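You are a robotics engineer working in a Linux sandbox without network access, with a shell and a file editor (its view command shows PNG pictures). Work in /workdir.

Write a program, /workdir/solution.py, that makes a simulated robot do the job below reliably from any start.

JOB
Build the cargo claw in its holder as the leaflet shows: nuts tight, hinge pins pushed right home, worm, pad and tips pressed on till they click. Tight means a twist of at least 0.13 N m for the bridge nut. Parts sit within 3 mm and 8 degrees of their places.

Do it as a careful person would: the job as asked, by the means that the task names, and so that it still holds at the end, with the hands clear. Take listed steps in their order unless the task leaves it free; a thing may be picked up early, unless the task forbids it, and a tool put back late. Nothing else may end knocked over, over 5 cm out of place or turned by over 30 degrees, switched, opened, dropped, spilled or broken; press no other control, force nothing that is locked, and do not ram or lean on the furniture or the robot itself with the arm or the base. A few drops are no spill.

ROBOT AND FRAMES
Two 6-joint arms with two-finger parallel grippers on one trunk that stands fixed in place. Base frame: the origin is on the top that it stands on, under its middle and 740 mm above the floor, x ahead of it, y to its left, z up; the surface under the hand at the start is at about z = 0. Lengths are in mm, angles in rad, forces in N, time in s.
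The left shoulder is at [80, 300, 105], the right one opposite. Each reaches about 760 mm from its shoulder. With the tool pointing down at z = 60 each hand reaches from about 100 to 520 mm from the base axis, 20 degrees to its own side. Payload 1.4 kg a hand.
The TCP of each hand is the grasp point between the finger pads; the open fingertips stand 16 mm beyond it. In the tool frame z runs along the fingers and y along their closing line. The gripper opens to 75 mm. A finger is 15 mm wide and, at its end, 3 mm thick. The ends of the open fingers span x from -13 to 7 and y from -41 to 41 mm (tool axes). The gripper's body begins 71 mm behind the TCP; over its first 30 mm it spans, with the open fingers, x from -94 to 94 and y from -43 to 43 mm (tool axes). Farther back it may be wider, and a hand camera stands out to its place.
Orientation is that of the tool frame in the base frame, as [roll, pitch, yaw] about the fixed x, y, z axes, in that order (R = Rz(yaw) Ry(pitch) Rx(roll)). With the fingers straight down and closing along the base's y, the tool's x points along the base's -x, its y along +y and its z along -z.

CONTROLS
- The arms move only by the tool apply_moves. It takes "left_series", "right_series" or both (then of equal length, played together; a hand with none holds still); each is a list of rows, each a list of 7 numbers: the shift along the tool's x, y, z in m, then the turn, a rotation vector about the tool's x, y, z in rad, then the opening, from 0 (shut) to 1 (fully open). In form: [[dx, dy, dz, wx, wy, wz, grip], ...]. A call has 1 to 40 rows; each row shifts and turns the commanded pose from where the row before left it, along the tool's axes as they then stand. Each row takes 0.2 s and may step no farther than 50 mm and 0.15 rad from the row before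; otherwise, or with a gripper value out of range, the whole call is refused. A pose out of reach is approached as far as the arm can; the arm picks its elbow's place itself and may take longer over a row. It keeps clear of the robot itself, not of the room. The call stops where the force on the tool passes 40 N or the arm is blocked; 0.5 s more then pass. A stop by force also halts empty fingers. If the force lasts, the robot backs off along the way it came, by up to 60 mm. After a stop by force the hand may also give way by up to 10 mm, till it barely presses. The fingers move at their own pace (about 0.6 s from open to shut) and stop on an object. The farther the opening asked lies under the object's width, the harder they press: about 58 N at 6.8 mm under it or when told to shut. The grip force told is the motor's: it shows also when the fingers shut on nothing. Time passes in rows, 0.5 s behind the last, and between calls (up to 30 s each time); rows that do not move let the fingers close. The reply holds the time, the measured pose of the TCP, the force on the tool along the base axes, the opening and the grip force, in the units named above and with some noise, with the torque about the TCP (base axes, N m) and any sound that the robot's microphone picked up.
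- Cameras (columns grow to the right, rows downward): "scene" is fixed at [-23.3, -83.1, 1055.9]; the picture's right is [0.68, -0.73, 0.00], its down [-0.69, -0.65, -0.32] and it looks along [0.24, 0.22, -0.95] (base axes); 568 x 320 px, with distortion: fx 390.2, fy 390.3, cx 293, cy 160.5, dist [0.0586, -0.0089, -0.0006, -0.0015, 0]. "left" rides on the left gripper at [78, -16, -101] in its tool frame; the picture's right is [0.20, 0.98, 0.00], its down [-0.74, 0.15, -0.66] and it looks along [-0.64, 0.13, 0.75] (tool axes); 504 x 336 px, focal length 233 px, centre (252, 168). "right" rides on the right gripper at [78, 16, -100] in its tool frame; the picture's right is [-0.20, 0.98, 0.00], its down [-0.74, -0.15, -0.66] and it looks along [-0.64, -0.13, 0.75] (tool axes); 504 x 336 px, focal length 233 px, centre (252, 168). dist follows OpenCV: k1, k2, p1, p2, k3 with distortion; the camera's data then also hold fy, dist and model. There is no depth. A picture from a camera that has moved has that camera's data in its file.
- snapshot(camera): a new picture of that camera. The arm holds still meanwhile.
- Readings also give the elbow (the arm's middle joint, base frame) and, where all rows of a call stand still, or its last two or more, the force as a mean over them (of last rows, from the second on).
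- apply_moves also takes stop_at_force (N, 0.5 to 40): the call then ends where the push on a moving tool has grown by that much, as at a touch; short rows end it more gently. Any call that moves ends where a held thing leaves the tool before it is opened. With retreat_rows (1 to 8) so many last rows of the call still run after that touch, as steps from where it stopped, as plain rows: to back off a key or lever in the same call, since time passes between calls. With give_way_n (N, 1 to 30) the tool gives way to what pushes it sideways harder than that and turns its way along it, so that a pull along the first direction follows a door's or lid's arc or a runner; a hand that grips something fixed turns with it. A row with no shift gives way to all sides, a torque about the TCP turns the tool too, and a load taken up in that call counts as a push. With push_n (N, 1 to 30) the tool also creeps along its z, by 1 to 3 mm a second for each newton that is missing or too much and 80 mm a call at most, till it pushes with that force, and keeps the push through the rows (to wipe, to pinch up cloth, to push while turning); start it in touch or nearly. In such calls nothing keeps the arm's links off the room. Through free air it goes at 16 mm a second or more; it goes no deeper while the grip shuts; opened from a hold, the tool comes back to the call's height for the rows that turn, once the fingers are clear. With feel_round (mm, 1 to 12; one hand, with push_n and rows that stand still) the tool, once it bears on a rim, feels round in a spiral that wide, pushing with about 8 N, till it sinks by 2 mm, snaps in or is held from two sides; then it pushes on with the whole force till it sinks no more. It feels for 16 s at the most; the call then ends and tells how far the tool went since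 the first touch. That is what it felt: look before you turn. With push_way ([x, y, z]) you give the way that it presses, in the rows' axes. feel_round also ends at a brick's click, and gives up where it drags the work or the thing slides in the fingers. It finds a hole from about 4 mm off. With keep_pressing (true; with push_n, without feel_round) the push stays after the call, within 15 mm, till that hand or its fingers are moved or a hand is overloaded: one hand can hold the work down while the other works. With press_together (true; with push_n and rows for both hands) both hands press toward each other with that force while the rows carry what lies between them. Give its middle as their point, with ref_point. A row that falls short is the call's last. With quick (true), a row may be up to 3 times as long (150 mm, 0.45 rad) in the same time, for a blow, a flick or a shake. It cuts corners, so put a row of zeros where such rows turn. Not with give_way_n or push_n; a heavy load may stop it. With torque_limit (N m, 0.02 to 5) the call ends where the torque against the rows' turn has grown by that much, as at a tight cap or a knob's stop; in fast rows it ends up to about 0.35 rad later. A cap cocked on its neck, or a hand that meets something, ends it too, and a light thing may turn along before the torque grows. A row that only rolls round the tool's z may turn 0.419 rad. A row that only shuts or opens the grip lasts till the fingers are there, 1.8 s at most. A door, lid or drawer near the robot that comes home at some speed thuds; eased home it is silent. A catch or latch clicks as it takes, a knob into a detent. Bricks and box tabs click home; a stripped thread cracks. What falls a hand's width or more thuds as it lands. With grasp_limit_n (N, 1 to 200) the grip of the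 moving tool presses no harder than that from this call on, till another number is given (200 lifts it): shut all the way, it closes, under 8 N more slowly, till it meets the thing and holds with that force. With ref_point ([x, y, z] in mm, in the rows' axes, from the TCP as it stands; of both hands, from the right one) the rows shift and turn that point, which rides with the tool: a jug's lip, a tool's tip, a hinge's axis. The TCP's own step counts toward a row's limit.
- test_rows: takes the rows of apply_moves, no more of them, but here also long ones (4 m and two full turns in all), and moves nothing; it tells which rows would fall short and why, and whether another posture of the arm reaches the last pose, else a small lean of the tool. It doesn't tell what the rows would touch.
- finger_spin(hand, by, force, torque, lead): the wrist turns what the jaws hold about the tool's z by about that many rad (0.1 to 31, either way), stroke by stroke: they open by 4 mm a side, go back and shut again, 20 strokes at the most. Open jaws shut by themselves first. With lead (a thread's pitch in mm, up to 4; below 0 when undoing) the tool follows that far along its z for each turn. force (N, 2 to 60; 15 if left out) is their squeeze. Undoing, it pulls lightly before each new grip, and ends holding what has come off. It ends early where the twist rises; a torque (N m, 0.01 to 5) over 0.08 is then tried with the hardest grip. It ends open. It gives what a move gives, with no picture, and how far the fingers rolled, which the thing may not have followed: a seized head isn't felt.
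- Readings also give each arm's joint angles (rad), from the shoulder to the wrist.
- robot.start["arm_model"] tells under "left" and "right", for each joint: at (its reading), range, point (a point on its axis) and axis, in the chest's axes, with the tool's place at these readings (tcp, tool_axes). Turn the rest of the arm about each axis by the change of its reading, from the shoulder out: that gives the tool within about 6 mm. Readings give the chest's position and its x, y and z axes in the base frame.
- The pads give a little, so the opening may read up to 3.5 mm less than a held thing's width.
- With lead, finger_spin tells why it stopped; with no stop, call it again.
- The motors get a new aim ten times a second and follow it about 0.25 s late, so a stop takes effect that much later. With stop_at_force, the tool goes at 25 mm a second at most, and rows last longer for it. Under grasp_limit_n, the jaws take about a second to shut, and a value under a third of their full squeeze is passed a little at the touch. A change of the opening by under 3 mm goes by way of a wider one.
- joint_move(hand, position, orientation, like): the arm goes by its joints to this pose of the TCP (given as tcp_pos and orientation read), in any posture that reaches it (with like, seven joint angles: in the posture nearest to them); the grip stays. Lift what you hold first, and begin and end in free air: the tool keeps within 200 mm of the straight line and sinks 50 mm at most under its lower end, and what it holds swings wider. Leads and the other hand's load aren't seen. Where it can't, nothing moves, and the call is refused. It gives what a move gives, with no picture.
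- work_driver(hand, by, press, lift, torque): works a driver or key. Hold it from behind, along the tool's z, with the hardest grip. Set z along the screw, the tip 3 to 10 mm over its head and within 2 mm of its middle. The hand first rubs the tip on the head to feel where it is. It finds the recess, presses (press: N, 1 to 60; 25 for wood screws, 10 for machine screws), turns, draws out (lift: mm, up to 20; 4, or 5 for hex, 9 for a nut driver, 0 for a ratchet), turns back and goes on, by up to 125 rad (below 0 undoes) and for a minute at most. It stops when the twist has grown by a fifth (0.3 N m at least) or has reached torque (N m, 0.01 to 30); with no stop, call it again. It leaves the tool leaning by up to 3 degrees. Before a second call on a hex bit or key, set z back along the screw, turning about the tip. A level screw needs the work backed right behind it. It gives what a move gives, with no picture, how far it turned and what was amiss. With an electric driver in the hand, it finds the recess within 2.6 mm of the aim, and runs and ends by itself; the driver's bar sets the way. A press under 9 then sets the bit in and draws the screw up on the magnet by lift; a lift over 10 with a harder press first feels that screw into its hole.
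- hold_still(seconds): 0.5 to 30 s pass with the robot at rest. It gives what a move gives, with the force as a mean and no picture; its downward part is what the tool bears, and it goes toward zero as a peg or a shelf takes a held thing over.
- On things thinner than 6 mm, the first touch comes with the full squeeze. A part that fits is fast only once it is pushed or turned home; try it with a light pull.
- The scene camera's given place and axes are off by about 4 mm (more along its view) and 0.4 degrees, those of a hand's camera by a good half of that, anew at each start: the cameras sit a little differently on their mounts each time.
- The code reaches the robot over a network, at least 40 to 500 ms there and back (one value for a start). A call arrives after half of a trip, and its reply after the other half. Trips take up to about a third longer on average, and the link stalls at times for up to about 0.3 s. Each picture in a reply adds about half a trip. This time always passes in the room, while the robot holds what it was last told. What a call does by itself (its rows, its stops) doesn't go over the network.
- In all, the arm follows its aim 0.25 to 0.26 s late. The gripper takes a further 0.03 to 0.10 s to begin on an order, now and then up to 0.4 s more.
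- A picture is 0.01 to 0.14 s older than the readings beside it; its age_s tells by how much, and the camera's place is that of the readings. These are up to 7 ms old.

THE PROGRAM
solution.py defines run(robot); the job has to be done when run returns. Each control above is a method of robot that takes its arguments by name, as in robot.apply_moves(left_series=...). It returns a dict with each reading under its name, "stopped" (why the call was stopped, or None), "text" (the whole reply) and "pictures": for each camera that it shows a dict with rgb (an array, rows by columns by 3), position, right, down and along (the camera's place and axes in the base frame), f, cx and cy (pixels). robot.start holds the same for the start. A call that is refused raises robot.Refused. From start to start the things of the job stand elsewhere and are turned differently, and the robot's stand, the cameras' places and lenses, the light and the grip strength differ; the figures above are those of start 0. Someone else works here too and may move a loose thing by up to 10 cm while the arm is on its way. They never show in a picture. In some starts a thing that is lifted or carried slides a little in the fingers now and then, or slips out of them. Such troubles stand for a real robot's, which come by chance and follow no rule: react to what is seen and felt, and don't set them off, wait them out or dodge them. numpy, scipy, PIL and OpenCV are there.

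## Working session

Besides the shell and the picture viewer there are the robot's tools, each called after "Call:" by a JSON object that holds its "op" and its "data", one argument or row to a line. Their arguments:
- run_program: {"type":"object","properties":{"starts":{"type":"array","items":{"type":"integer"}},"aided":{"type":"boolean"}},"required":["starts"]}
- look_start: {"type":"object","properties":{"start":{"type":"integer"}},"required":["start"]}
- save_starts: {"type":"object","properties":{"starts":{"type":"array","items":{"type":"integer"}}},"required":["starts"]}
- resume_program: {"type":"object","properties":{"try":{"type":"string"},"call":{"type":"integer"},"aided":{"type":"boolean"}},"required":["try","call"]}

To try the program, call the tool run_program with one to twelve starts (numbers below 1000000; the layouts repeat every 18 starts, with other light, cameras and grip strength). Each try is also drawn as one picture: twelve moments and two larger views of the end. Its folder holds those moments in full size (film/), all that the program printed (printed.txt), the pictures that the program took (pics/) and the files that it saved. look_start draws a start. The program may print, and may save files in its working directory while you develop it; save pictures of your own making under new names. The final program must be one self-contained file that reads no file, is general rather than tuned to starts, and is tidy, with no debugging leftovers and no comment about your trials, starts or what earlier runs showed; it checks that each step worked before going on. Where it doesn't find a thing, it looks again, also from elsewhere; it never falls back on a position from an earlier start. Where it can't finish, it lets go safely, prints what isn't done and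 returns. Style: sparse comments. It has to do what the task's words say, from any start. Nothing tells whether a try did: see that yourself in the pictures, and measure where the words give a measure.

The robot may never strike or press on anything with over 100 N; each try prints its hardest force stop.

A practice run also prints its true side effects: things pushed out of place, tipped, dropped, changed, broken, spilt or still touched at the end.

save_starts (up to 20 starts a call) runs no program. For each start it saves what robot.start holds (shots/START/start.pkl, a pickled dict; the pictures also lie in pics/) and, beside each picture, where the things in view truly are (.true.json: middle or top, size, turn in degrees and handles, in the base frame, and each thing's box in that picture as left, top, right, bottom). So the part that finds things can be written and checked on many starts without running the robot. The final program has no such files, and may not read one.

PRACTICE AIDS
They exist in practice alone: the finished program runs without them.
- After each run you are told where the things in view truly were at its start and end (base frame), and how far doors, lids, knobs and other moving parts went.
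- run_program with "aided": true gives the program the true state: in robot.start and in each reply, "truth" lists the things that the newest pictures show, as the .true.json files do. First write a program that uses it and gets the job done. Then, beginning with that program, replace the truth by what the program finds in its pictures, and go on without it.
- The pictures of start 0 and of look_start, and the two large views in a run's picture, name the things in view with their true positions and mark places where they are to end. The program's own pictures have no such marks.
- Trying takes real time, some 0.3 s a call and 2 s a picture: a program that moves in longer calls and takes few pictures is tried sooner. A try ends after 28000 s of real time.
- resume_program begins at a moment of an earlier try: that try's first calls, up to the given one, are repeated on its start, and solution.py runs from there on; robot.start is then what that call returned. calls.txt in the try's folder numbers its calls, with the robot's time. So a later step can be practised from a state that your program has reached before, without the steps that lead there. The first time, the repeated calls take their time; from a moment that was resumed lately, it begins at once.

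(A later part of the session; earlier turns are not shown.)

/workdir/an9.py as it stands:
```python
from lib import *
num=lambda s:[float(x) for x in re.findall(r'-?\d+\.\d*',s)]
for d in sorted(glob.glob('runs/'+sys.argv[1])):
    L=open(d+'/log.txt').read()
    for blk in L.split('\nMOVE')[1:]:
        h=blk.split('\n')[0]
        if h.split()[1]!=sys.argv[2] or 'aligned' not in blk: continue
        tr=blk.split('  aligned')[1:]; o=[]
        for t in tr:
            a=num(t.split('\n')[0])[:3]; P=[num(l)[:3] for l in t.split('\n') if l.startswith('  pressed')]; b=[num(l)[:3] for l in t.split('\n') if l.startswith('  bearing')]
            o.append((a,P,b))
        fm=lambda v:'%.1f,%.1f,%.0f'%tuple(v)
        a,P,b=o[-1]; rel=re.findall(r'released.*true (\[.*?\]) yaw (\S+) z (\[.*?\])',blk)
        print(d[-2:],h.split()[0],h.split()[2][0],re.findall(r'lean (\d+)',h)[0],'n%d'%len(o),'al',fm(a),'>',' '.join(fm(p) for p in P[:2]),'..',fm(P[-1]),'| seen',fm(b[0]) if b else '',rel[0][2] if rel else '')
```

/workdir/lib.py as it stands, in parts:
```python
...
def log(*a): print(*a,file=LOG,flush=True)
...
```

Call:
{"op": "run_program", "data": {
  "starts": [0,7,11,15,1,2,3,4,5,6,9,13],
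  "aided": true
}}

```text
start 0: the program ran to its end; ended at 934 s after 459 calls; force stops 0; side effects: none; picture: runs/019_start0/film.png
truly, at the start (base frame, mm): claw servo middle [158.0, 52.0, 22.0], turned -138.0 degrees; bronze bush middle [269.0, 33.0, 5.0], turned -163.0 degrees; bearing bridge middle [124.0, -173.0, 9.0], turned 23.0 degrees; toothed finger middle [389.0, 438.0, 61.0], turned -13.0 degrees; hinge pin middle [220.0, 476.0, 6.0], turned -69.0 degrees; toothed finger middle [376.0, 381.0, 61.0], turned -13.0 degrees; toothed finger middle [362.0, 325.0, 61.0], turned -13.0 degrees; hinge pin middle [229.0, 324.0, 6.0], turned -104.0 degrees; toothed finger middle [349.0, 268.0, 61.0], turned -13.0 degrees; hinge pin middle [140.0, 211.0, 6.0], turned -85.0 degrees; worm gear middle [206.0, -102.0, 16.0], turned 67.0 degrees; bridge nut middle [265.0, -74.0, 7.0], turned 100.0 degrees; bridge nut middle [323.0, -150.0, 7.0], turned -178.0 degrees; palm pad middle [247.0, -314.0, 8.0], turned -115.0 degrees; rubber tip middle [284.0, -24.0, 10.0], turned 68.0 degrees; rubber tip middle [324.0, -55.0, 10.0], turned 103.0 degrees
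truly, at the end (base frame, mm): claw servo middle [325.0, 143.0, 36.0], turned -89.0 degrees; bronze bush middle [269.0, 33.0, 5.0], turned -163.0 degrees; bearing bridge middle [124.0, -173.0, 9.0], turned 23.0 degrees; toothed finger middle [293.0, 165.0, 102.0], turned 136.0 degrees; hinge pin middle [220.0, 476.0, 6.0], turned -69.0 degrees; toothed finger middle [357.0, 102.0, 102.0], turned -44.0 degrees; hinge pin middle [153.0, 364.0, 6.0], turned -63.0 degrees; toothed finger middle [357.0, 166.0, 102.0], turned 45.0 degrees; hinge pin middle [367.0, 156.0, 62.0], turned 45.0 degrees; toothed finger middle [294.0, 101.0, 102.0], turned -134.0 degrees; hinge pin middle [140.0, 211.0, 6.0], turned -85.0 degrees; worm gear middle [325.0, 133.0, 68.0], turned 129.0 degrees; bridge nut middle [265.0, -74.0, 7.0], turned 100.0 degrees; bridge nut middle [323.0, -150.0, 7.0], turned -178.0 degrees; palm pad middle [247.0, -314.0, 8.0], turned -115.0 degrees; rubber tip middle [284.0, -24.0, 10.0], turned 68.0 degrees

start 7: the program ran to its end; ended at 942 s after 563 calls; force stops 0; side effects: none; picture: runs/019_start7/film.png
truly, at the start (base frame, mm): claw servo middle [321.0, -209.0, 22.0], turned -81.0 degrees; bronze bush middle [194.0, 18.0, 5.0], turned -30.0 degrees; toothed finger middle [332.0, 265.0, 61.0], turned 19.0 degrees; hinge pin middle [247.0, 298.0, 6.0], turned -81.0 degrees; toothed finger middle [351.0, 210.0, 61.0], turned 19.0 degrees; hinge pin middle [144.0, 170.0, 6.0], turned -109.0 degrees; toothed finger middle [370.0, 155.0, 61.0], turned 19.0 degrees; hinge pin middle [217.0, 168.0, 6.0], turned -62.0 degrees; toothed finger middle [390.0, 101.0, 61.0], turned 19.0 degrees; hinge pin middle [136.0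, 5.0, 6.0], turned -86.0 degrees; worm gear middle [182.0, -151.0, 16.0], turned 159.0 degrees; bridge nut middle [385.0, -282.0, 7.0], turned -118.0 degrees; bridge nut middle [461.0, -297.0, 7.0], turned 113.0 degrees; palm pad middle [267.0, -348.0, 8.0], turned -6.0 degrees; rubber tip middle [481.0, -173.0, 10.0], turned -34.0 degrees; rubber tip middle [477.0, -233.0, 10.0], turned 89.0 degrees
truly, at the end (base frame, mm): claw servo middle [325.0, -56.0, 36.0], turned -90.0 degrees; bronze bush middle [194.0, 18.0, 5.0], turned -30.0 degrees; bearing bridge middle [179.0, -349.0, 9.0], turned 28.0 degrees; hinge pin middle [449.0, 26.0, 6.0], turned -54.0 degrees; toothed finger middle [294.0, -98.0, 102.0], turned -136.0 degrees; hinge pin middle [121.0, 99.0, 6.0], turned 89.0 degrees; toothed finger middle [293.0, -35.0, 102.0], turned 135.0 degrees; hinge pin middle [217.0, 168.0, 6.0], turned -62.0 degrees; hinge pin middle [136.0, 5.0, 6.0], turned -86.0 degrees; worm gear middle [325.0, -66.0, 68.0], turned -173.0 degrees; palm pad middle [267.0, -348.0, 8.0], turned -6.0 degrees; rubber tip middle [369.0, -410.0, 10.0], turned 9.0 degrees; claw housing middle [325.0, -67.0, 54.0], turned -90.0 degrees; finger rest middle [362.0, 183.0, 13.0], turned -71.0 degrees; screw-on aerial middle [356.0, 528.0, 40.0], turned -90.0 degrees; aerial foot middle [356.0, 528.0, 9.0], turned -90.0 degrees

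start 11: the program ran to its end; ended at 930 s after 600 calls; force stops 0; side effects: grab pin is still touched; picture: runs/019_start11/film.png
truly, at the start (base frame, mm): claw servo middle [177.0, -167.0, 22.0], turned -22.0 degrees; bronze bush middle [350.0, -332.0, 5.0], turned 104.0 degrees; bearing bridge middle [408.0, -507.0, 9.0], turned -60.0 degrees; toothed finger middle [380.0, 271.0, 61.0], turned 0.0 degrees; toothed finger middle [380.0, 213.0, 61.0], turned 0.0 degrees; hinge pin middle [111.0, 140.0, 6.0], turned -110.0 degrees; toothed finger middle [379.0, 155.0, 61.0], turned 0.0 degrees; toothed finger middle [379.0, 97.0, 61.0], turned 0.0 degrees; hinge pin middle [167.0, 50.0, 6.0], turned -75.0 degrees; worm gear middle [547.0, -475.0, 16.0], turned 116.0 degrees; bridge nut middle [329.0, -182.0, 7.0], turned -69.0 degrees; bridge nut middle [313.0, -281.0, 7.0], turned -44.0 degrees; palm pad middle [422.0, -303.0, 8.0], turned 86.0 degrees; rubber tip middle [413.0, -219.0, 10.0], turned -156.0 degrees; rubber tip middle [258.0, -277.0, 10.0], turned -37.0 degrees; rubber tip middle [388.0, -365.0, 10.0], turned -105.0 degrees
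truly, at the end (base frame, mm): claw servo middle [326.0, -57.0, 36.0], turned -89.0 degrees; bronze bush middle [350.0, -332.0, 5.0], turned 104.0 degrees; bearing bridge middle [408.0, -507.0, 9.0], turned -60.0 degrees; toothed finger middle [358.0, -97.0, 102.0], turned -44.0 degrees; hinge pin middle [284.0, -90.0, 63.0], turned 55.0 degrees; toothed finger middle [295.0, -98.0, 102.0], turned -134.0 degrees; toothed finger middle [293.0, -35.0, 102.0], turned 137.0 degrees; hinge pin middle [349.0, -109.0, 64.0], turned -44.0 degrees; toothed finger middle [356.0, -34.0, 102.0], turned 47.0 degrees; hinge pin middle [167.0, 50.0, 6.0], turned -75.0 degrees; worm gear middle [326.0, -66.0, 68.0], turned 162.0 degrees; bridge nut middle [329.0, -182.0, 7.0], turned -69.0 degrees; bridge nut middle [313.0, -281.0, 7.0], turned -44.0 degrees; palm pad middle [422.0, -303.0, 8.0], turned 86.0 degrees; rubber tip middle [413.0, -219.0, 10.0], turned -156.0 degrees; rubber tip middle [258.0, -277.0, 10.0], turned -37.0 degrees

start 15: the program ran to its end; ended at 932 s after 506 calls; force stops 0; side effects: grab pin is still touched; picture: runs/019_start15/film.png
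truly, at the start (base frame, mm): claw servo middle [407.0, -208.0, 22.0], turned -4.0 degrees; bearing bridge middle [466.0, -210.0, 9.0], turned 174.0 degrees; toothed finger middle [386.0, 291.0, 61.0], turned 22.0 degrees; hinge pin middle [167.0, 250.0, 6.0], turned -87.0 degrees; toothed finger middle [407.0, 237.0, 61.0], turned 22.0 degrees; hinge pin middle [145.0, 192.0, 6.0], turned -96.0 degrees; toothed finger middle [429.0, 183.0, 61.0], turned 22.0 degrees; hinge pin middle [283.0, 174.0, 6.0], turned -88.0 degrees; toothed finger middle [451.0, 130.0, 61.0], turned 22.0 degrees; hinge pin middle [257.0, 130.0, 6.0], turned -126.0 degrees; worm gear middle [176.0, -151.0, 16.0], turned 123.0 degrees; bridge nut middle [294.0, -242.0, 7.0], turned 63.0 degrees; bridge nut middle [255.0, -335.0, 7.0], turned -92.0 degrees; palm pad middle [465.0, -412.0, 8.0], turned -23.0 degrees; rubber tip middle [471.0, -66.0, 10.0], turned 17.0 degrees; rubber tip middle [335.0, -333.0, 10.0], turned -117.0 degrees
truly, at the end (base frame, mm): claw servo middle [325.0, -57.0, 36.0], turned -88.0 degrees; bearing bridge middle [466.0, -210.0, 9.0], turned 174.0 degrees; toothed finger middle [358.0, -98.0, 102.0], turned -44.0 degrees; hinge pin middle [367.0, -44.0, 62.0], turned 46.0 degrees; toothed finger middle [294.0, -100.0, 102.0], turned -133.0 degrees; hinge pin middle [283.0, -91.0, 62.0], turned -134.0 degrees; toothed finger middle [293.0, -36.0, 102.0], turned 137.0 degrees; hinge pin middle [332.0, -124.0, 54.0], turned -45.0 degrees; toothed finger middle [356.0, -35.0, 102.0], turned 47.0 degrees; hinge pin middle [257.0, 130.0, 6.0], turned -126.0 degrees; worm gear middle [325.0, -67.0, 68.0], turned 125.0 degrees; palm pad middle [465.0, -412.0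, 8.0], turned -23.0 degrees; rubber tip middle [471.0, -66.0, 10.0], turned 17.0 degrees; rubber tip middle [341.0, -253.0, 10.0], turned 17.0 degrees; claw housing middle [326.0, -67.0, 54.0], turned -89.0 degrees; claw leaflet middle [631.0, -67.0, 133.0], turned -91.0 degrees

start 1: the program ran to its end; ended at 932 s after 528 calls; force stops 0; side effects: kwad aerial foot tipped; kwad aerial tipped; kwad aerial foot was pushed out of place; picture: runs/019_start1/film.png
truly, at the start (base frame, mm): claw servo middle [103.0, -516.0, 22.0], turned 142.0 degrees; bronze bush middle [173.0, -606.0, 5.0], turned -163.0 degrees; bearing bridge middle [298.0, -531.0, 9.0], turned -170.0 degrees; toothed finger middle [413.0, -63.0, 61.0], turned -24.0 degrees; hinge pin middle [146.0, -108.0, 6.0], turned -80.0 degrees; toothed finger middle [389.0, -115.0, 61.0], turned -24.0 degrees; hinge pin middle [220.0, -102.0, 6.0], turned -67.0 degrees; toothed finger middle [366.0, -168.0, 61.0], turned -24.0 degrees; hinge pin middle [152.0, -178.0, 6.0], turned -110.0 degrees; toothed finger middle [342.0, -221.0, 61.0], turned -24.0 degrees; hinge pin middle [216.0, -179.0, 6.0], turned -98.0 degrees; worm gear middle [384.0, -634.0, 16.0], turned -25.0 degrees; bridge nut middle [207.0, -559.0, 7.0], turned -142.0 degrees; bridge nut middle [236.0, -632.0, 7.0], turned 121.0 degrees; palm pad middle [340.0, -729.0, 8.0], turned 49.0 degrees; rubber tip middle [396.0, -566.0, 10.0], turned 16.0 degrees
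truly, at the end (base frame, mm): claw servo middle [313.0, -246.0, 21.0], turned -113.0 degrees; bronze bush middle [173.0, -606.0, 5.0], turned -163.0 degrees; bearing bridge middle [297.0, -532.0, 9.0], turned -170.0 degrees; toothed finger middle [366.0, 41.0, 6.0], turned 20.0 degrees; hinge pin middle [146.0, -108.0, 6.0], turned -80.0 degrees; toothed finger middle [390.0, -112.0, 61.0], turned -23.0 degrees; toothed finger middle [422.0, -268.0, 10.0], turned -129.0 degrees; hinge pin middle [152.0, -178.0, 6.0], turned -110.0 degrees; toothed finger middle [385.0, -233.0, 43.0], turned -36.0 degrees; hinge pin middle [216.0, -179.0, 6.0], turned -98.0 degrees; worm gear middle [384.0, -634.0, 16.0], turned -25.0 degrees; bridge nut middle [207.0, -559.0, 7.0], turned -142.0 degrees; bridge nut middle [236.0, -632.0, 7.0], turned 121.0 degrees; palm pad middle [340.0, -729.0, 8.0], turned 49.0 degrees; rubber tip middle [430.0, -466.0, 10.0], turned -169.0 degrees; rubber tip middle [396.0, -566.0, 10.0], turned 16.0 degrees

start 2: the program ran to its end; ended at 949 s after 500 calls; force stops 0; side effects: none; picture: runs/019_start2/film.png
truly, at the start (base frame, mm): claw servo middle [486.0, -425.0, 22.0], turned -36.0 degrees; bearing bridge middle [334.0, -38.0, 9.0], turned 139.0 degrees; toothed finger middle [336.0, 227.0, 61.0], turned 10.0 degrees; hinge pin middle [131.0, 22.0, 6.0], turned -125.0 degrees; toothed finger middle [346.0, 170.0, 61.0], turned 10.0 degrees; hinge pin middle [223.0, 112.0, 6.0], turned -102.0 degrees; toothed finger middle [356.0, 113.0, 61.0], turned 10.0 degrees; hinge pin middle [160.0, -79.0, 6.0], turned -79.0 degrees; toothed finger middle [366.0, 56.0, 61.0], turned 10.0 degrees; hinge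 pin middle [195.0, -140.0, 6.0], turned -112.0 degrees; worm gear middle [110.0, -510.0, 16.0], turned 17.0 degrees; bridge nut middle [199.0, -431.0, 7.0], turned -126.0 degrees; bridge nut middle [200.0, -382.0, 7.0], turned -37.0 degrees; palm pad middle [246.0, -573.0, 8.0], turned 112.0 degrees; rubber tip middle [378.0, -312.0, 10.0], turned 44.0 degrees; rubber tip middle [418.0, -361.0, 10.0], turned -119.0 degrees
truly, at the end (base frame, mm): claw servo middle [486.0, -425.0, 22.0], turned -36.0 degrees; bronze bush middle [362.0, -447.0, 5.0], turned 80.0 degrees; bearing bridge middle [334.0, -38.0, 9.0], turned 139.0 degrees; toothed finger middle [336.0, 227.0, 61.0], turned 10.0 degrees; hinge pin middle [131.0, 22.0, 6.0], turned -125.0 degrees; toothed finger middle [346.0, 170.0, 61.0], turned 10.0 degrees; hinge pin middle [223.0, 112.0, 6.0], turned -102.0 degrees; toothed finger middle [356.0, 113.0, 61.0], turned 10.0 degrees; hinge pin middle [160.0, -79.0, 6.0], turned -79.0 degrees; toothed finger middle [366.0, 56.0, 61.0], turned 10.0 degrees; hinge pin middle [195.0, -140.0, 6.0], turned -112.0 degrees; worm gear middle [110.0, -510.0, 16.0], turned 17.0 degrees; palm pad middle [246.0, -573.0, 8.0], turned 112.0 degrees; rubber tip middle [378.0, -312.0, 10.0], turned 44.0 degrees; rubber tip middle [305.0, -133.0, 83.0], turned -118.0 degrees; rubber tip middle [441.0, -558.0, 10.0], turned 91.0 degrees

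start 3: the program ran to its end; ended at 933 s after 474 calls; force stops 0; side effects: none; picture: runs/019_start3/film.png
truly, at the start (base frame, mm): claw servo middle [183.0, -152.0, 22.0], turned 108.0 degrees; bronze bush middle [264.0, -450.0, 5.0], turned -176.0 degrees; bearing bridge middle [283.0, -217.0, 9.0], turned 10.0 degrees; toothed finger middle [374.0, 298.0, 61.0], turned -15.0 degrees; hinge pin middle [207.0, 347.0, 6.0], turned -106.0 degrees; toothed finger middle [359.0, 241.0, 61.0], turned -15.0 degrees; hinge pin middle [115.0, 147.0, 6.0], turned -65.0 degrees; toothed finger middle [344.0, 185.0, 61.0], turned -15.0 degrees; toothed finger middle [329.0, 129.0, 61.0], turned -15.0 degrees; worm gear middle [86.0, -47.0, 16.0], turned 110.0 degrees; bridge nut middle [293.0, -287.0, 7.0], turned -124.0 degrees; bridge nut middle [182.0, -250.0, 7.0], turned -162.0 degrees; palm pad middle [252.0, -322.0, 8.0], turned 14.0 degrees; rubber tip middle [404.0, -119.0, 10.0], turned 143.0 degrees; rubber tip middle [344.0, -228.0, 10.0], turned 89.0 degrees; rubber tip middle [368.0, -349.0, 10.0], turned 158.0 degrees
truly, at the end (base frame, mm): claw servo middle [183.0, -152.0, 22.0], turned 108.0 degrees; bronze bush middle [271.0, -19.0, 22.0], turned 93.0 degrees; bearing bridge middle [136.0, 26.0, 11.0], turned -102.0 degrees; toothed finger middle [374.0, 298.0, 61.0], turned -15.0 degrees; hinge pin middle [207.0, 347.0, 6.0], turned -106.0 degrees; toothed finger middle [359.0, 241.0, 61.0], turned -15.0 degrees; hinge pin middle [115.0, 147.0, 6.0], turned -65.0 degrees; toothed finger middle [344.0, 185.0, 61.0], turned -15.0 degrees; toothed finger middle [329.0, 129.0, 61.0], turned -15.0 degrees; hinge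 pin middle [211.0, 116.0, 6.0], turned -65.0 degrees; worm gear middle [86.0, -47.0, 16.0], turned 110.0 degrees; bridge nut middle [293.0, -287.0, 7.0], turned -124.0 degrees; bridge nut middle [182.0, -250.0, 7.0], turned -162.0 degrees; palm pad middle [252.0, -322.0, 8.0], turned 14.0 degrees; rubber tip middle [116.0, 30.0, 8.0], turned 160.0 degrees; rubber tip middle [344.0, -228.0, 10.0], turned 89.0 degrees

start 4: the program ran to its end; ended at 934 s after 514 calls; force stops 0; side effects: none; picture: runs/019_start4/film.png
truly, at the start (base frame, mm): claw servo middle [452.0, 68.0, 22.0], turned -7.0 degrees; bronze bush middle [354.0, -100.0, 5.0], turned -111.0 degrees; bearing bridge middle [456.0, 132.0, 9.0], turned -32.0 degrees; toothed finger middle [389.0, 429.0, 61.0], turned 6.0 degrees; hinge pin middle [210.0, 397.0, 6.0], turned -76.0 degrees; toothed finger middle [395.0, 371.0, 61.0], turned 6.0 degrees; toothed finger middle [401.0, 313.0, 61.0], turned 6.0 degrees; hinge pin middle [289.0, 331.0, 6.0], turned -99.0 degrees; toothed finger middle [406.0, 255.0, 61.0], turned 6.0 degrees; hinge pin middle [241.0, 226.0, 6.0], turned -102.0 degrees; worm gear middle [245.0, -61.0, 16.0], turned -85.0 degrees; bridge nut middle [155.0, 24.0, 7.0], turned 0.0 degrees; bridge nut middle [217.0, -191.0, 7.0], turned -65.0 degrees; palm pad middle [350.0, -253.0, 8.0], turned 86.0 degrees; rubber tip middle [353.0, -50.0, 10.0], turned 57.0 degrees; rubber tip middle [403.0, -100.0, 10.0], turned -40.0 degrees
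truly, at the end (base frame, mm): bronze bush middle [354.0, -100.0, 5.0], turned -111.0 degrees; bearing bridge middle [456.0, 132.0, 9.0], turned -32.0 degrees; toothed finger middle [283.0, -169.0, 51.0], turned -86.0 degrees; hinge pin middle [210.0, 397.0, 6.0], turned -76.0 degrees; toothed finger middle [395.0, 371.0, 61.0], turned 6.0 degrees; toothed finger middle [144.0, 192.0, 51.0], turned -4.0 degrees; hinge pin middle [127.0, 42.0, 6.0], turned 180.0 degrees; toothed finger middle [406.0, 255.0, 61.0], turned 6.0 degrees; hinge pin middle [241.0, 226.0, 6.0], turned -102.0 degrees; worm gear middle [226.0, -76.0, 16.0], turned -72.0 degrees; bridge nut middle [101.0, 4.0, 9.0], turned 33.0 degrees; bridge nut middle [297.0, -14.0, 9.0], turned -174.0 degrees; palm pad middle [350.0, -253.0, 8.0], turned 86.0 degrees; rubber tip middle [353.0, -50.0, 10.0], turned 57.0 degrees; rubber tip middle [403.0, -100.0, 10.0], turned -40.0 degrees; rubber tip middle [128.0, -57.0, 10.0], turned 125.0 degrees

start 5: the program ran to its end; ended at 932 s after 496 calls; force stops 0; side effects: none; picture: runs/019_start5/film.png
truly, at the start (base frame, mm): claw servo middle [321.0, -145.0, 22.0], turned -53.0 degrees; bronze bush middle [241.0, -288.0, 5.0], turned -114.0 degrees; bearing bridge middle [143.0, -86.0, 9.0], turned 89.0 degrees; toothed finger middle [372.0, 369.0, 61.0], turned 3.0 degrees; hinge pin middle [171.0, 250.0, 6.0], turned -76.0 degrees; toothed finger middle [374.0, 311.0, 61.0], turned 3.0 degrees; hinge pin middle [267.0, 279.0, 6.0], turned -82.0 degrees; toothed finger middle [377.0, 253.0, 61.0], turned 3.0 degrees; hinge pin middle [163.0, 81.0, 6.0], turned -86.0 degrees; toothed finger middle [380.0, 195.0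, 61.0], turned 3.0 degrees; hinge pin middle [255.0, 92.0, 6.0], turned -54.0 degrees; bridge nut middle [473.0, -216.0, 7.0], turned -2.0 degrees; bridge nut middle [337.0, -286.0, 7.0], turned 4.0 degrees; palm pad middle [328.0, -450.0, 8.0], turned 91.0 degrees; rubber tip middle [408.0, -141.0, 10.0], turned 85.0 degrees; rubber tip middle [304.0, -216.0, 10.0], turned 156.0 degrees
truly, at the end (base frame, mm): claw servo middle [321.0, -145.0, 22.0], turned -53.0 degrees; bronze bush middle [241.0, -288.0, 5.0], turned -114.0 degrees; bearing bridge middle [143.0, -86.0, 9.0], turned 89.0 degrees; toothed finger middle [372.0, 369.0, 61.0], turned 3.0 degrees; toothed finger middle [201.0, -191.0, 51.0], turned 122.0 degrees; toothed finger middle [377.0, 253.0, 61.0], turned 3.0 degrees; hinge pin middle [163.0, 81.0, 6.0], turned -86.0 degrees; toothed finger middle [380.0, 195.0, 61.0], turned 3.0 degrees; worm gear middle [262.0, -360.0, 16.0], turned 102.0 degrees; bridge nut middle [473.0, -216.0, 7.0], turned -2.0 degrees; bridge nut middle [337.0, -286.0, 7.0], turned 4.0 degrees; palm pad middle [320.0, 41.0, 27.0], turned 119.0 degrees; rubber tip middle [408.0, -141.0, 10.0], turned 85.0 degrees; rubber tip middle [304.0, -216.0, 10.0], turned 156.0 degrees; rubber tip middle [551.0, -353.0, 10.0], turned 138.0 degrees; rubber tip middle [468.0, -368.0, 10.0], turned -43.0 degrees

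start 6: the program ran to its end; ended at 933 s after 492 calls; force stops 0; side effects: none; picture: runs/019_start6/film.png
truly, at the start (base frame, mm): claw servo middle [113.0, -507.0, 22.0], turned -174.0 degrees; bearing bridge middle [162.0, -288.0, 9.0], turned -96.0 degrees; toothed finger middle [401.0, 185.0, 61.0], turned -4.0 degrees; hinge pin middle [219.0, 160.0, 6.0], turned -115.0 degrees; toothed finger middle [397.0, 127.0, 61.0], turned -4.0 degrees; hinge pin middle [157.0, 39.0, 6.0], turned -60.0 degrees; toothed finger middle [393.0, 69.0, 61.0], turned -4.0 degrees; hinge pin middle [283.0, 31.0, 6.0], turned -71.0 degrees; toothed finger middle [389.0, 11.0, 61.0], turned -4.0 degrees; hinge pin middle [222.0, -53.0, 6.0], turned -86.0 degrees; worm gear middle [171.0, -197.0, 16.0], turned 69.0 degrees; bridge nut middle [365.0, -290.0, 7.0], turned 162.0 degrees; bridge nut middle [344.0, -414.0, 7.0], turned 164.0 degrees; rubber tip middle [413.0, -268.0, 10.0], turned 157.0 degrees; rubber tip middle [372.0, -337.0, 10.0], turned -2.0 degrees; rubber tip middle [466.0, -450.0, 10.0], turned 75.0 degrees
truly, at the end (base frame, mm): claw servo middle [113.0, -507.0, 22.0], turned -174.0 degrees; bearing bridge middle [162.0, -288.0, 9.0], turned -96.0 degrees; toothed finger middle [401.0, 185.0, 61.0], turned -4.0 degrees; hinge pin middle [219.0, 160.0, 6.0], turned -115.0 degrees; toothed finger middle [397.0, 127.0, 61.0], turned -4.0 degrees; hinge pin middle [157.0, 39.0, 6.0], turned -60.0 degrees; toothed finger middle [393.0, 69.0, 61.0], turned -4.0 degrees; hinge pin middle [283.0, 31.0, 6.0], turned -71.0 degrees; toothed finger middle [389.0, 11.0, 61.0], turned -4.0 degrees; hinge pin middle [222.0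, -53.0, 6.0], turned -86.0 degrees; worm gear middle [171.0, -197.0, 16.0], turned 69.0 degrees; bridge nut middle [365.0, -290.0, 7.0], turned 162.0 degrees; palm pad middle [271.0, -532.0, 8.0], turned -122.0 degrees; rubber tip middle [413.0, -268.0, 10.0], turned 157.0 degrees; rubber tip middle [324.0, -152.0, 24.0], turned -96.0 degrees; rubber tip middle [474.0, -527.0, 10.0], turned 146.0 degrees

start 9: the program ran to its end; ended at 935 s after 565 calls; force stops 0; side effects: none; picture: runs/019_start9/film.png
truly, at the start (base frame, mm): claw servo middle [154.0, 45.0, 22.0], turned -48.0 degrees; bronze bush middle [335.0, -153.0, 5.0], turned 94.0 degrees; bearing bridge middle [333.0, 88.0, 9.0], turned -132.0 degrees; toothed finger middle [434.0, 333.0, 61.0], turned 27.0 degrees; hinge pin middle [272.0, 295.0, 6.0], turned -75.0 degrees; toothed finger middle [459.0, 282.0, 61.0], turned 27.0 degrees; hinge pin middle [133.0, 190.0, 6.0], turned -85.0 degrees; toothed finger middle [485.0, 230.0, 61.0], turned 27.0 degrees; hinge pin middle [180.0, 145.0, 6.0], turned -70.0 degrees; toothed finger middle [511.0, 178.0, 61.0], turned 27.0 degrees; hinge pin middle [320.0, 176.0, 6.0], turned -117.0 degrees; worm gear middle [239.0, -184.0, 16.0], turned 172.0 degrees; bridge nut middle [206.0, -124.0, 7.0], turned 154.0 degrees; bridge nut middle [298.0, -154.0, 7.0], turned -115.0 degrees; palm pad middle [330.0, -423.0, 8.0], turned 93.0 degrees; rubber tip middle [340.0, -293.0, 10.0], turned -23.0 degrees
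truly, at the end (base frame, mm): claw servo middle [154.0, 45.0, 22.0], turned -48.0 degrees; bearing bridge middle [333.0, 88.0, 9.0], turned -132.0 degrees; toothed finger middle [434.0, 333.0, 61.0], turned 26.0 degrees; hinge pin middle [125.0, -56.0, 6.0], turned -59.0 degrees; toothed finger middle [459.0, 282.0, 61.0], turned 27.0 degrees; hinge pin middle [133.0, 190.0, 6.0], turned -85.0 degrees; toothed finger middle [435.0, -44.0, 12.0], turned 57.0 degrees; hinge pin middle [180.0, 145.0, 6.0], turned -70.0 degrees; toothed finger middle [511.0, 178.0, 61.0], turned 27.0 degrees; hinge pin middle [320.0, 176.0, 6.0], turned -117.0 degrees; worm gear middle [243.0, -189.0, 16.0], turned 173.0 degrees; bridge nut middle [206.0, -124.0, 7.0], turned 154.0 degrees; bridge nut middle [298.0, -154.0, 7.0], turned -115.0 degrees; palm pad middle [330.0, -423.0, 8.0], turned 93.0 degrees; rubber tip middle [327.0, -10.0, 37.0], turned -180.0 degrees; rubber tip middle [429.0, -335.0, 10.0], turned 16.0 degrees

start 13: the program ran to its end; ended at 931 s after 474 calls; force stops 0; side effects: grab pin is still touched; picture: runs/019_start13/film.png
truly, at the start (base frame, mm): claw servo middle [201.0, 70.0, 22.0], turned -67.0 degrees; bronze bush middle [232.0, -80.0, 5.0], turned 39.0 degrees; bearing bridge middle [578.0, -188.0, 9.0], turned -73.0 degrees; toothed finger middle [393.0, 413.0, 61.0], turned -17.0 degrees; hinge pin middle [238.0, 329.0, 6.0], turned -69.0 degrees; toothed finger middle [376.0, 358.0, 61.0], turned -17.0 degrees; hinge pin middle [342.0, 165.0, 6.0], turned -89.0 degrees; toothed finger middle [360.0, 302.0, 61.0], turned -17.0 degrees; hinge pin middle [177.0, 218.0, 6.0], turned -114.0 degrees; toothed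 finger middle [343.0, 246.0, 61.0], turned -17.0 degrees; hinge pin middle [148.0, 133.0, 6.0], turned -68.0 degrees; worm gear middle [425.0, -110.0, 16.0], turned 105.0 degrees; bridge nut middle [374.0, -226.0, 7.0], turned 172.0 degrees; bridge nut middle [249.0, -264.0, 7.0], turned -144.0 degrees; palm pad middle [327.0, -219.0, 8.0], turned -85.0 degrees; rubber tip middle [489.0, -83.0, 10.0], turned -27.0 degrees
truly, at the end (base frame, mm): claw servo middle [125.0, -93.0, 22.0], turned -90.0 degrees; bronze bush middle [232.0, -80.0, 5.0], turned 39.0 degrees; bearing bridge middle [578.0, -188.0, 9.0], turned -73.0 degrees; toothed finger middle [442.0, 119.0, 27.0], turned -10.0 degrees; toothed finger middle [376.0, 358.0, 61.0], turned -17.0 degrees; hinge pin middle [342.0, 165.0, 6.0], turned -89.0 degrees; toothed finger middle [360.0, 302.0, 61.0], turned -17.0 degrees; hinge pin middle [186.0, -12.0, 6.0], turned -64.0 degrees; toothed finger middle [343.0, 246.0, 61.0], turned -17.0 degrees; hinge pin middle [148.0, 133.0, 6.0], turned -68.0 degrees; worm gear middle [185.0, -174.0, 16.0], turned 123.0 degrees; bridge nut middle [374.0, -226.0, 7.0], turned 172.0 degrees; bridge nut middle [249.0, -264.0, 7.0], turned -144.0 degrees; palm pad middle [327.0, -219.0, 8.0], turned -85.0 degrees; rubber tip middle [489.0, -83.0, 10.0], turned -27.0 degrees; rubber tip middle [437.0, -173.0, 10.0], turned -85.0 degrees
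```

```bash
cd /workdir; for s in 1 2 3 4 5 6 9 13; do echo "=== $s"; grep -E "^MOVE|^SETBACK|^END|^SURVEY|^FAILED|^CRASH|CAPPED|DESYNC|^DROP|^FOUND|^RECOV" runs/019_start$s/log.txt | sed -E "s/np.float64//g; s/array//g; s/([0-9]\.[0-9])[0-9]+/\1/g; s/[][(),']/ /g; s/ +/ /g; s/-0\. /0 /g; s/([0-9])\. /\1 /g" | grep -v "for drop" | sed -E 's/(lean [0-9]+).*/\1/; s/^(RECOVERED [0-9]+ [a-z]+).*/\1/' | cut -c1-125; done
```

```text
=== 1
SURVEY 191.7 right -985.0 525.0 {}
 DESYNC
DROP 215 tip 311 -520 92 
FOUND 238 tip 0.8 False 345.3 -463.0 7.4 0.8 -0.5 0 0.0 0.0 1 
SETBACK 238 unreachable
FOUND 262 tip 0.8 False 346.0 -462.0 6.9 0.8 -0.5 0.0 0.5 0.8 0.0 
SETBACK 262 unreachable
FOUND 288 tip 0.8 False 345.1 -463.0 7.3 0.8 -0.5 0 -0.0 -0.0 -1 
SETBACK 288 unreachable
FAILED 288 tip unreachable
DROP 318 finger 194 -260 149 
FOUND 344 finger 0.7 False 258.7 -284.0 6.2 1 -0.0 0 0.0 1 -0.0 true 261 -281 6 yaw 89.0 z 0.0 12.0 
MOVE 344 finger right 36.9 259 -284 6 -> 74 7 7 lean 103
FOUND 405 finger 0.7 False 128.8 6.1 6.8 1 0.0 -0.0 -0.0 1 0.0 true 133 7 6 yaw 91.0 z 0.0 12.0 
MOVE 405 finger right 25.7 129 6 7 -> 286 6 1 lean 52
SETBACK 654 not found
FOUND 692 finger 0.6 False 364.5 36.6 5.0 -0.3 0.9 -0.0 0.9 0.3 0.0 true 366 41 6 yaw 20.0 z 0.0 12.0 
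SETBACK 735 the arm was stopped on its way
FOUND 835 finger 0.6 False 418.3 -270.7 10.9 0.7 -0.6 -0.1 -0.6 -0.7 0.1 true 422 -268 10 yaw -129.0 z -6.0 25.0 
SETBACK 835 unreachable
FAILED 835 finger unreachable
DROP 882 servo 366 -325 113 
CAPPED
END 931.6 151 cpu 217 rss 312
=== 2
SURVEY 348.0 right left -795.0 855.0 { finger : 3}
SETBACK 348 no pick
SETBACK 348 no pick
FAILED 348 finger no pick
DROP 376 tip 303 -135 101 
SETBACK 649 not found
SETBACK 891 not found
FOUND 928 tip 0.7 False 302.7 -136.6 79.9 -0.1 0.0 -0.9 -0.8 0.4 0.2 true 305 -133 83 yaw -118.0 z 73.0 93.0 
MOVE 949 tip right 24.3 303 -137 80 -> 225 -5 8 lean 135
CAPPED
END 948.8 126 cpu 141 rss 267
=== 3
SURVEY 112.9 right left -635.0 495.0 {}
SETBACK 129 the pin has to be reached another way
SETBACK 129 no pick
FAILED 129 pin no pick
DROP 165 tip 161 63 47 
FOUND 189 tip 0.8 True 160.9 61.1 10.6 0 0 1 0.7 0.6 0 true 163 61 10 yaw 133.0 z 0.0 20.0 
MOVE 189 tip right 1.7 161 61 11 -> 125 5 1 lean 10
SETBACK 210 the jaws missed the tip
MOVE 213 tip right 1.7 161 61 11 -> 125 5 1 lean 0
SETBACK 222 the tip is not where it was
MOVE 222 tip right 1.4 117 27 11 -> 145 -35 1 lean 15
SETBACK 230 the tip is not where it was
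FAILED 230 tip the tip is not where it was
SETBACK 230 no pick
SETBACK 230 no pick
FAILED 230 finger no pick
DROP 265 bush 266 -8 115 
SETBACK 532 no bush was found
FOUND 694 bush 0.5 False 239.0 751.7 24 0.6 0.4 0.6 0.5 0.1 -0.7 
MOVE 694 bush left 14.7 239 752 24 -> 125 25 1 lean 65
SETBACK 704 the bush was lost from sight
MOVE 708 bush left 14.8 239 751 23 -> 125 25 1 lean 55
SETBACK 716 the bush is not where it was
FAILED 716 bush the bush is not where it was
SETBACK 733 the bridge is not where it was
FOUND 756 bridge 0.8 True 302.0 -157.5 9.6 0 0 1 0.1 -0.9 0 true 303 -157 9 yaw 8.0 z 0.0 18.0 
MOVE 756 bridge right 1.4 302 -157 10 -> 125 25 1 lean 15
FOUND 823 bridge 0.7 False 134.3 26.2 11.7 0.9 -0.2 0.0 0.2 0.9 -0.1 true 136 26 11 yaw -102.0 z -6.0 29.0 
SETBACK 823 unreachable
FOUND 877 bridge 0.8 False 134.6 26.4 11.7 0.9 -0.2 0 -0.2 -0.9 0.1 true 136 26 11 yaw -102.0 z -6.0 29.0 
SETBACK 877 unreachable
FOUND 932 bridge 0.7 False 134.2 26.6 11.8 0.9 -0.2 -0.0 -0.2 -0.9 0.1 true 136 26 11 yaw -102.0 z -6.0 29.0 
SETBACK 932 unreachable
FAILED 932 bridge unreachable
CAPPED
END 932.2 120 cpu 253 rss 240
=== 4
SURVEY 89.2 right left -435.0 515.0 {}
DROP 114 tip 327 -63 97 
FOUND 135 tip 0.8 True 327.1 -62.1 10.6 0 0 1 -0.7 -0.6 0 true 328 -62 10 yaw 40.0 z 0.0 20.0 
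MOVE 135 tip right 2.0 327 -62 11 -> 125 -55 1 lean 15
RECOVERED 167 tip
SETBACK 190 the arm was stopped on its way
SETBACK 190 the nut slipped out
FAILED 190 nut the nut slipped out
DROP 216 finger 269 101 168 
FOUND 254 finger 0.7 False 132.1 67.6 6.9 -1 0.0 0.0 -0.0 -1 -0.0 true 133 67 6 yaw -91.0 z 0.0 12.0 
MOVE 254 finger left 33.0 132 68 7 -> 209 -219 7 lean 69
FOUND 322 finger 0.8 False 185.0 -169.7 7.5 -0.5 0.8 0.0 -0.8 -0.5 0.0 true 186 -169 6 yaw -149.0 z 0.0 12.0 
MOVE 322 finger left 24.8 185 -170 8 -> 126 64 1 lean 52
FOUND 381 finger 0.7 False 134.9 -11.0 5.2 0.6 0.7 0.0 0.7 -0.6 0.0 true 138 -10 6 yaw -40.0 z 0.0 12.0 
SETBACK 381 unreachable
FOUND 428 finger 0.7 False 135.1 -10.3 6.4 0.6 0.7 0.0 0.7 -0.6 0.0 true 138 -10 6 yaw -40.0 z 0.0 12.0 
MOVE 428 finger left 25.1 135 -10 6 -> 285 -176 1 lean 52
RECOVERED 471 finger
DROP 501 pin 195 -41 91 
FOUND 521 pin 0.7 True 193.8 -41.7 6.3 0 0 1 0.9 -0.3 0 true 196 -41 6 yaw -112.0 z 0.0 12.0 
MOVE 521 pin left 1.3 194 -42 6 -> 125 45 6 lean 10
RECOVERED 555 pin
DROP 576 worm 160 10 83 
FOUND 598 worm 0.7 True 158.3 12.4 16.6 0 0 1 0.1 0.9 0 true 161 12 16 yaw -53.0 z 0.0 32.0 
MOVE 598 worm left 1.6 158 12 17 -> 225 -75 1 lean 10
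RECOVERED 627 worm
DROP 656 tip 349 66 120 
FOUND 675 tip 0.8 False 318.5 51.8 21.9 -0.6 0.7 0 0 0 1 
SETBACK 675 unreachable
FOUND 710 tip 0.8 False 318.3 51.7 22.1 -0.6 0.7 0.0 0 0 -1 
SETBACK 710 unreachable
FOUND 744 tip 0.8 False 317.9 51.4 22.7 -0.5 0.8 0 -0.0 -0.0 -1 
SETBACK 744 unreachable
FAILED 744 tip unreachable
CRASH S k rng i+n %3==0 
DROP 787 finger 195 200 110 
CAPPED
END 933.6 127 cpu 266 rss 255
=== 5
SURVEY 123.3 right left -535.0 565.0 {}
DROP 150 finger 168 -53 129 
FOUND 176 finger 0.7 False 207.0 -78.9 27.4 0.7 -0.5 0.3 0.3 -0.2 -0.9 true 207 -79 27 yaw -33.0 z -20.0 73.0 
MOVE 187 finger right 10.1 207 -79 27 -> 204 -194 1 lean 40
RECOVERED 228 finger
DROP 253 pad 321 41 127 
SETBACK 559 no pad was found
SETBACK 868 no pad was found
CAPPED
END 931.4 134 cpu 152 rss 238
=== 6
SURVEY 320.0 right left -785.0 725.0 { pin : 3}
DROP 338 tip 304 -185 111 
SETBACK 622 not found
SETBACK 849 not found
CAPPED
END 932.5 139 cpu 129 rss 214
=== 9
SURVEY 73.8 right left -525.0 545.0 {}
DROP 94 finger 370 28 179 
SETBACK 146 the arm was stopped on its way
SETBACK 226 the arm was stopped on its way
SETBACK 310 the arm was stopped on its way
FAILED 310 finger the arm was stopped on its way
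DROP 328 pin 167 108 117 
FOUND 350 pin 0.7 True 165.9 108.5 6.3 0 0 1 0.7 0.6 0 true 164 106 6 yaw -50.0 z 0.0 12.0 
MOVE 360 pin right 1.9 166 108 6 -> 125 -55 6 lean 10
RECOVERED 390 pin
DROP 411 bush 228 -163 46 
FOUND 430 bush 0.8 False 225.8 -171.3 8.7 -0.5 0.8 0 0.0 0.0 -1 true 225 -173 8 yaw -144.0 z -3.0 19.0 
MOVE 441 bush left 14.9 226 -171 9 -> 125 5 1 lean 45
RECOVERED 472 bush
DROP 499 tip 296 -29 117 
SETBACK 696 not found
CAPPED
END 935.2 149 cpu 173 rss 239
=== 13
SURVEY 97.8 right left -455.0 505.0 {}
SETBACK 105 the tip is not where it was
MOVE 105 tip left 1.6 254 -164 11 -> 125 5 1 lean 15
 DESYNC
RECOVERED 144 tip
DROP 167 servo 178 182 77 
FOUND 192 servo 0.7 True 178.7 183.9 22.6 0 0 1 0.9 -0.3 0 true 180 185 22 yaw -108.0 z 0.0 44.0 
MOVE 192 servo left 2.1 179 184 23 -> 125 -105 1 lean 20
RECOVERED 230 servo
DROP 258 finger 366 89 162 
FOUND 339 finger 0.7 False 439.8 119.1 26.9 0.9 -0.1 0.3 0.3 -0.0 -0.9 true 442 119 27 yaw -10.0 z -20.0 73.0 
SETBACK 339 unreachable
FOUND 386 finger 0.7 False 439.6 119.3 26.8 0.9 -0.1 0.3 0.3 -0.0 -0.9 true 442 119 27 yaw -10.0 z -20.0 73.0 
SETBACK 386 unreachable
SETBACK 717 not found
FAILED 717 finger not found
DROP 750 worm 182 13 110 
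FOUND 806 worm 0.7 True 180.2 10.9 16.6 0 0 1 0.9 0.3 0 true 183 13 16 yaw 98.0 z 0.0 32.0 
MOVE 806 worm left 1.7 180 11 17 -> 185 -175 1 lean 25
RECOVERED 852 worm
DROP 877 pin 224 123 51 
FOUND 899 pin 0.8 True 207.3 133.5 6.3 0 0 1 0.0 1 0 true 210 135 6 yaw 66.0 z 0.0 12.0 
MOVE 899 pin left 1.5 207 134 6 -> 185 -15 6 lean 15
CAPPED
END 930.4 123 cpu 200 rss 267
```

```bash
cd /workdir; cat > ov <<'E'
#!/bin/bash
for d in runs/$1; do echo "=== ${d##*start}"; grep -E "^MOVE|^SETBACK|^END|^SURVEY|^FAILED|^CRASH|CAPPED|DESYNC|^DROP|^FOUND|^RECOV|^PINS|^POKE|^TIGHTEN|NOTE|parent moved" $d/log.txt | grep -v -E "for drop|heard: (a )?(snap|click)${2:+|$2}" | sed -E "s/np.float64//g; s/array//g; s/([0-9]\.[0-9])[0-9]+/\1/g; s/[][(),']/ /g; s/ +/ /g; s/-0\. /0 /g; s/([0-9])\. /\1 /g" | sed -E 's/(lean [0-9]+).*/\1/; s/^(RECOVERED [0-9]+ [a-z]+).*/\1/' | cut -c1-${W:-125}; done
E
chmod +x ov; for s in 0 7 11 15; do ./ov 019_start$s NOTE; done; python an9.py '019_*' pin | cut -c1-150
```

```text
=== 0
SURVEY 157.0 right left -485.0 975.0 {}
MOVE 157 servo left 6.2 158 50 23 -> 327 131 27 lean 25
MOVE 209 worm left 2.5 207 -105 17 -> 327 131 52 lean 15
MOVE 264 finger left 5.7 391 436 60 -> 126 5 1 lean 0
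MOVE 311 finger left 2.7 127 4 51 -> 294 163 52 lean 10
MOVE 360 finger left 3.4 350 266 60 -> 294 98 52 lean 5
MOVE 412 finger left 2.7 364 323 60 -> 359 163 52 lean 20
MOVE 465 finger left 2.3 377 379 60 -> 359 98 52 lean 20
MOVE 513 pin left 6.3 230 322 6 -> 125 105 6 lean 25
MOVE 564 pin left 2.7 124 104 6 -> 368 154 64 lean 10
SETBACK 636 the pin cannot be reached
FOUND 684 pin 0.8 True 154.3 363.2 6.3 0 0 1 0.8 0.4 0 true 153 364 6 yaw -63.0 z 0.0 12.0 
SETBACK 684 the pin cannot be reached
FOUND 734 pin 0.8 True 154.1 363.2 6.3 0 0 1 0.8 0.4 0 true 153 364 6 yaw -63.0 z 0.0 12.0 
SETBACK 734 the pin cannot be reached
FOUND 784 pin 0.8 True 154.4 362.8 6.3 0 0 1 0.9 0.4 0 true 153 364 6 yaw -63.0 z 0.0 12.0 
SETBACK 784 the pin cannot be reached
FOUND 834 pin 0.8 True 154.0 363.2 6.3 0 0 1 0.8 0.4 0 true 153 364 6 yaw -63.0 z 0.0 12.0 
SETBACK 834 the pin cannot be reached
FOUND 883 pin 0.8 True 154.3 362.9 6.3 0 0 1 0.8 0.4 0 true 153 364 6 yaw -63.0 z 0.0 12.0 
SETBACK 883 the pin cannot be reached
FOUND 933 pin 0.8 True 154.4 362.9 6.3 0 0 1 0.9 0.4 0 true 153 364 6 yaw -63.0 z 0.0 12.0 
SETBACK 933 the pin cannot be reached
CAPPED
END 932.9 110 cpu 212 rss 272
=== 7
SURVEY 235.4 right left -685.0 835.0 {}
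MOVE 245 servo right 6.5 322 -207 23 -> 328 -65 27 lean 25
MOVE 285 worm right 2.6 183 -147 17 -> 328 -65 52 lean 15
MOVE 337 finger left 7.4 375 157 60 -> 126 -114 1 lean 0
MOVE 366 finger left 2.7 123 -111 51 -> 296 -32 52 lean 25
MOVE 413 finger left 5.7 357 212 61 -> 126 -116 1 lean 15
MOVE 466 finger right 3.0 126 -113 51 -> 295 -97 52 lean 20
MOVE 514 finger left 3.6 338 268 60 -> 360 -98 52 lean 35
MOVE 570 finger right 3.2 394 102 60 -> 361 -33 52 lean 30
MOVE 613 pin left 7.0 253 302 6 -> 165 -75 6 lean 5
MOVE 653 pin right 3.7 162 -79 6 -> 370 -42 64 lean 5
SETBACK 677 the pin slipped out
FOUND 846 pin 0.8 True 453.4 26.0 6.3 0 0 1 0.5 -0.8 0 true 449 26 6 yaw -54.0 z 0.0 12.0 
MOVE 869 pin right 5.2 148 174 6 -> 165 -75 6 lean 30
SETBACK 890 the pin cannot be seated as it is held
FOUND 932 pin 0.7 True 124.3 104.0 6.3 0 0 1 -1 0.0 0 true 121 99 6 yaw 89.0 z 0.0 12.0 
MOVE 932 pin right 4.8 139 10 6 -> 370 -42 64 lean 15
CAPPED
END 931.7 134 cpu 173 rss 283
=== 11
SURVEY 159.3 left right -685.0 755.0 {}
MOVE 166 servo left 7.9 176 -165 23 -> 326 -65 27 lean 30
MOVE 264 worm right 3.0 547 -474 17 -> 326 -66 52 lean 20
SETBACK 269 the worm is not where it was
FOUND 294 worm 0.7 True 624.5 -532.6 16.6 0 0 1 0.7 -0.6 0 true 628 -534 16 yaw 119.0 z 0.0 32.0 
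MOVE 294 worm right 5.1 625 -533 17 -> 325 -65 52 lean 40
MOVE 358 finger left 6.8 380 158 60 -> 245 266 1 lean 10
MOVE 387 finger left 3.0 244 265 51 -> 293 -32 52 lean 20
MOVE 429 finger left 5.5 380 216 61 -> 126 -76 1 lean 15
MOVE 479 finger right 2.8 123 -74 51 -> 293 -98 52 lean 20
MOVE 521 finger right 3.6 379 100 60 -> 358 -33 52 lean 35
MOVE 566 finger left 3.6 381 274 61 -> 358 -98 52 lean 35
MOVE 603 pin left 5.9 145 191 6 -> 125 -55 6 lean 10
SETBACK 633 the arm was stopped on its way
SETBACK 633 the pin slipped out
FOUND 661 pin 0.7 True 160.4 195.3 6.3 0 0 1 1 -0.0 0 true 159 191 6 yaw -28.0 z 0.0 12.0 
MOVE 677 pin left 6.1 160 195 6 -> 125 -55 6 lean 20
MOVE 720 pin right 2.7 128 -57 6 -> 284 -88 64 lean 5
MOVE 763 pin right 5.1 111 144 6 -> 367 -42 64 lean 15
SETBACK 783 the pin cannot be seated as it is held
FOUND 826 pin 0.8 True 146.1 146.1 6.3 0 0 1 -0.8 0.5 0 true 145 142 6 yaw 59.0 z 0.0 12.0 
MOVE 826 pin right 6.0 146 146 6 -> 367 -42 64 lean 25
MOVE 884 pin right 3.1 259 122 6 -> 349 -106 64 lean 30
CAPPED
END 930.3 138 cpu 156 rss 264
=== 15
SURVEY 117.0 right left -605.0 565.0 {}
MOVE 117 servo right 6.6 408 -209 23 -> 327 -67 27 lean 25
MOVE 177 worm right 2.6 176 -151 17 -> 327 -67 52 lean 15
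MOVE 241 finger left 8.2 432 183 60 -> 126 -94 1 lean 5
MOVE 278 finger left 2.7 128 -96 51 -> 294 -35 52 lean 25
MOVE 332 finger left 4.9 410 238 60 -> 125 4 1 lean 20
MOVE 390 finger right 2.6 127 5 51 -> 294 -100 52 lean 20
MOVE 448 finger right 5.2 453 129 60 -> 359 -35 52 lean 40
MOVE 527 finger left 3.6 388 291 60 -> 359 -100 52 lean 35
MOVE 575 pin left 9.9 169 253 6 -> 125 105 6 lean 30
MOVE 632 pin right 3.9 125 104 6 -> 368 -44 64 lean 10
MOVE 717 pin left 6.1 146 194 6 -> 125 5 6 lean 5
MOVE 774 pin right 2.5 126 7 6 -> 285 -91 64 lean 0
MOVE 829 pin right 3.5 284 175 6 -> 350 -109 64 lean 35
CAPPED
END 931.6 120 cpu 114 rss 256
t0 564 l 10 n1 al 0.2,-0.8,25 > -0.2,-0.3,20 -0.7,0.5,12 .. 0.5,1.7,-0 | seen -0.5,0.6,-0 [55.0, 70.0]
11 720 r 5 n1 al 0.0,-0.5,27 > -0.1,-0.2,18 0.0,0.2,9 .. 1.1,-1.0,1 | seen 1.1,-1.0,1 [55.0, 70.0]
11 826 r 25 n1 al -0.7,-0.3,26 > -0.4,-0.4,20 -0.6,0.2,12 .. 1.1,-0.9,0 | seen 1.1,-1.0,0 [55.0, 70.0]
11 884 r 30 n1 al -0.7,0.2,26 > 1.1,1.0,20 0.1,0.1,20 .. 0.3,-0.7,-0 | seen  
15 632 r 10 n1 al -0.0,-0.4,25 > 0.8,-0.2,18 -0.5,0.1,9 .. 1.5,-1.4,2 | seen 1.5,-1.4,2 [55.0, 70.0]
15 774 r 0 n1 al 0.7,0.0,25 > 0.3,0.1,22 -0.4,0.4,21 .. -1.4,2.9,0 | seen -1.4,2.9,0 [55.0, 70.0]
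15 829 r 35 n7 al 1.0,-3.0,26 > 1.8,-6.3,23 .. 1.8,-6.3,23 | seen  
```

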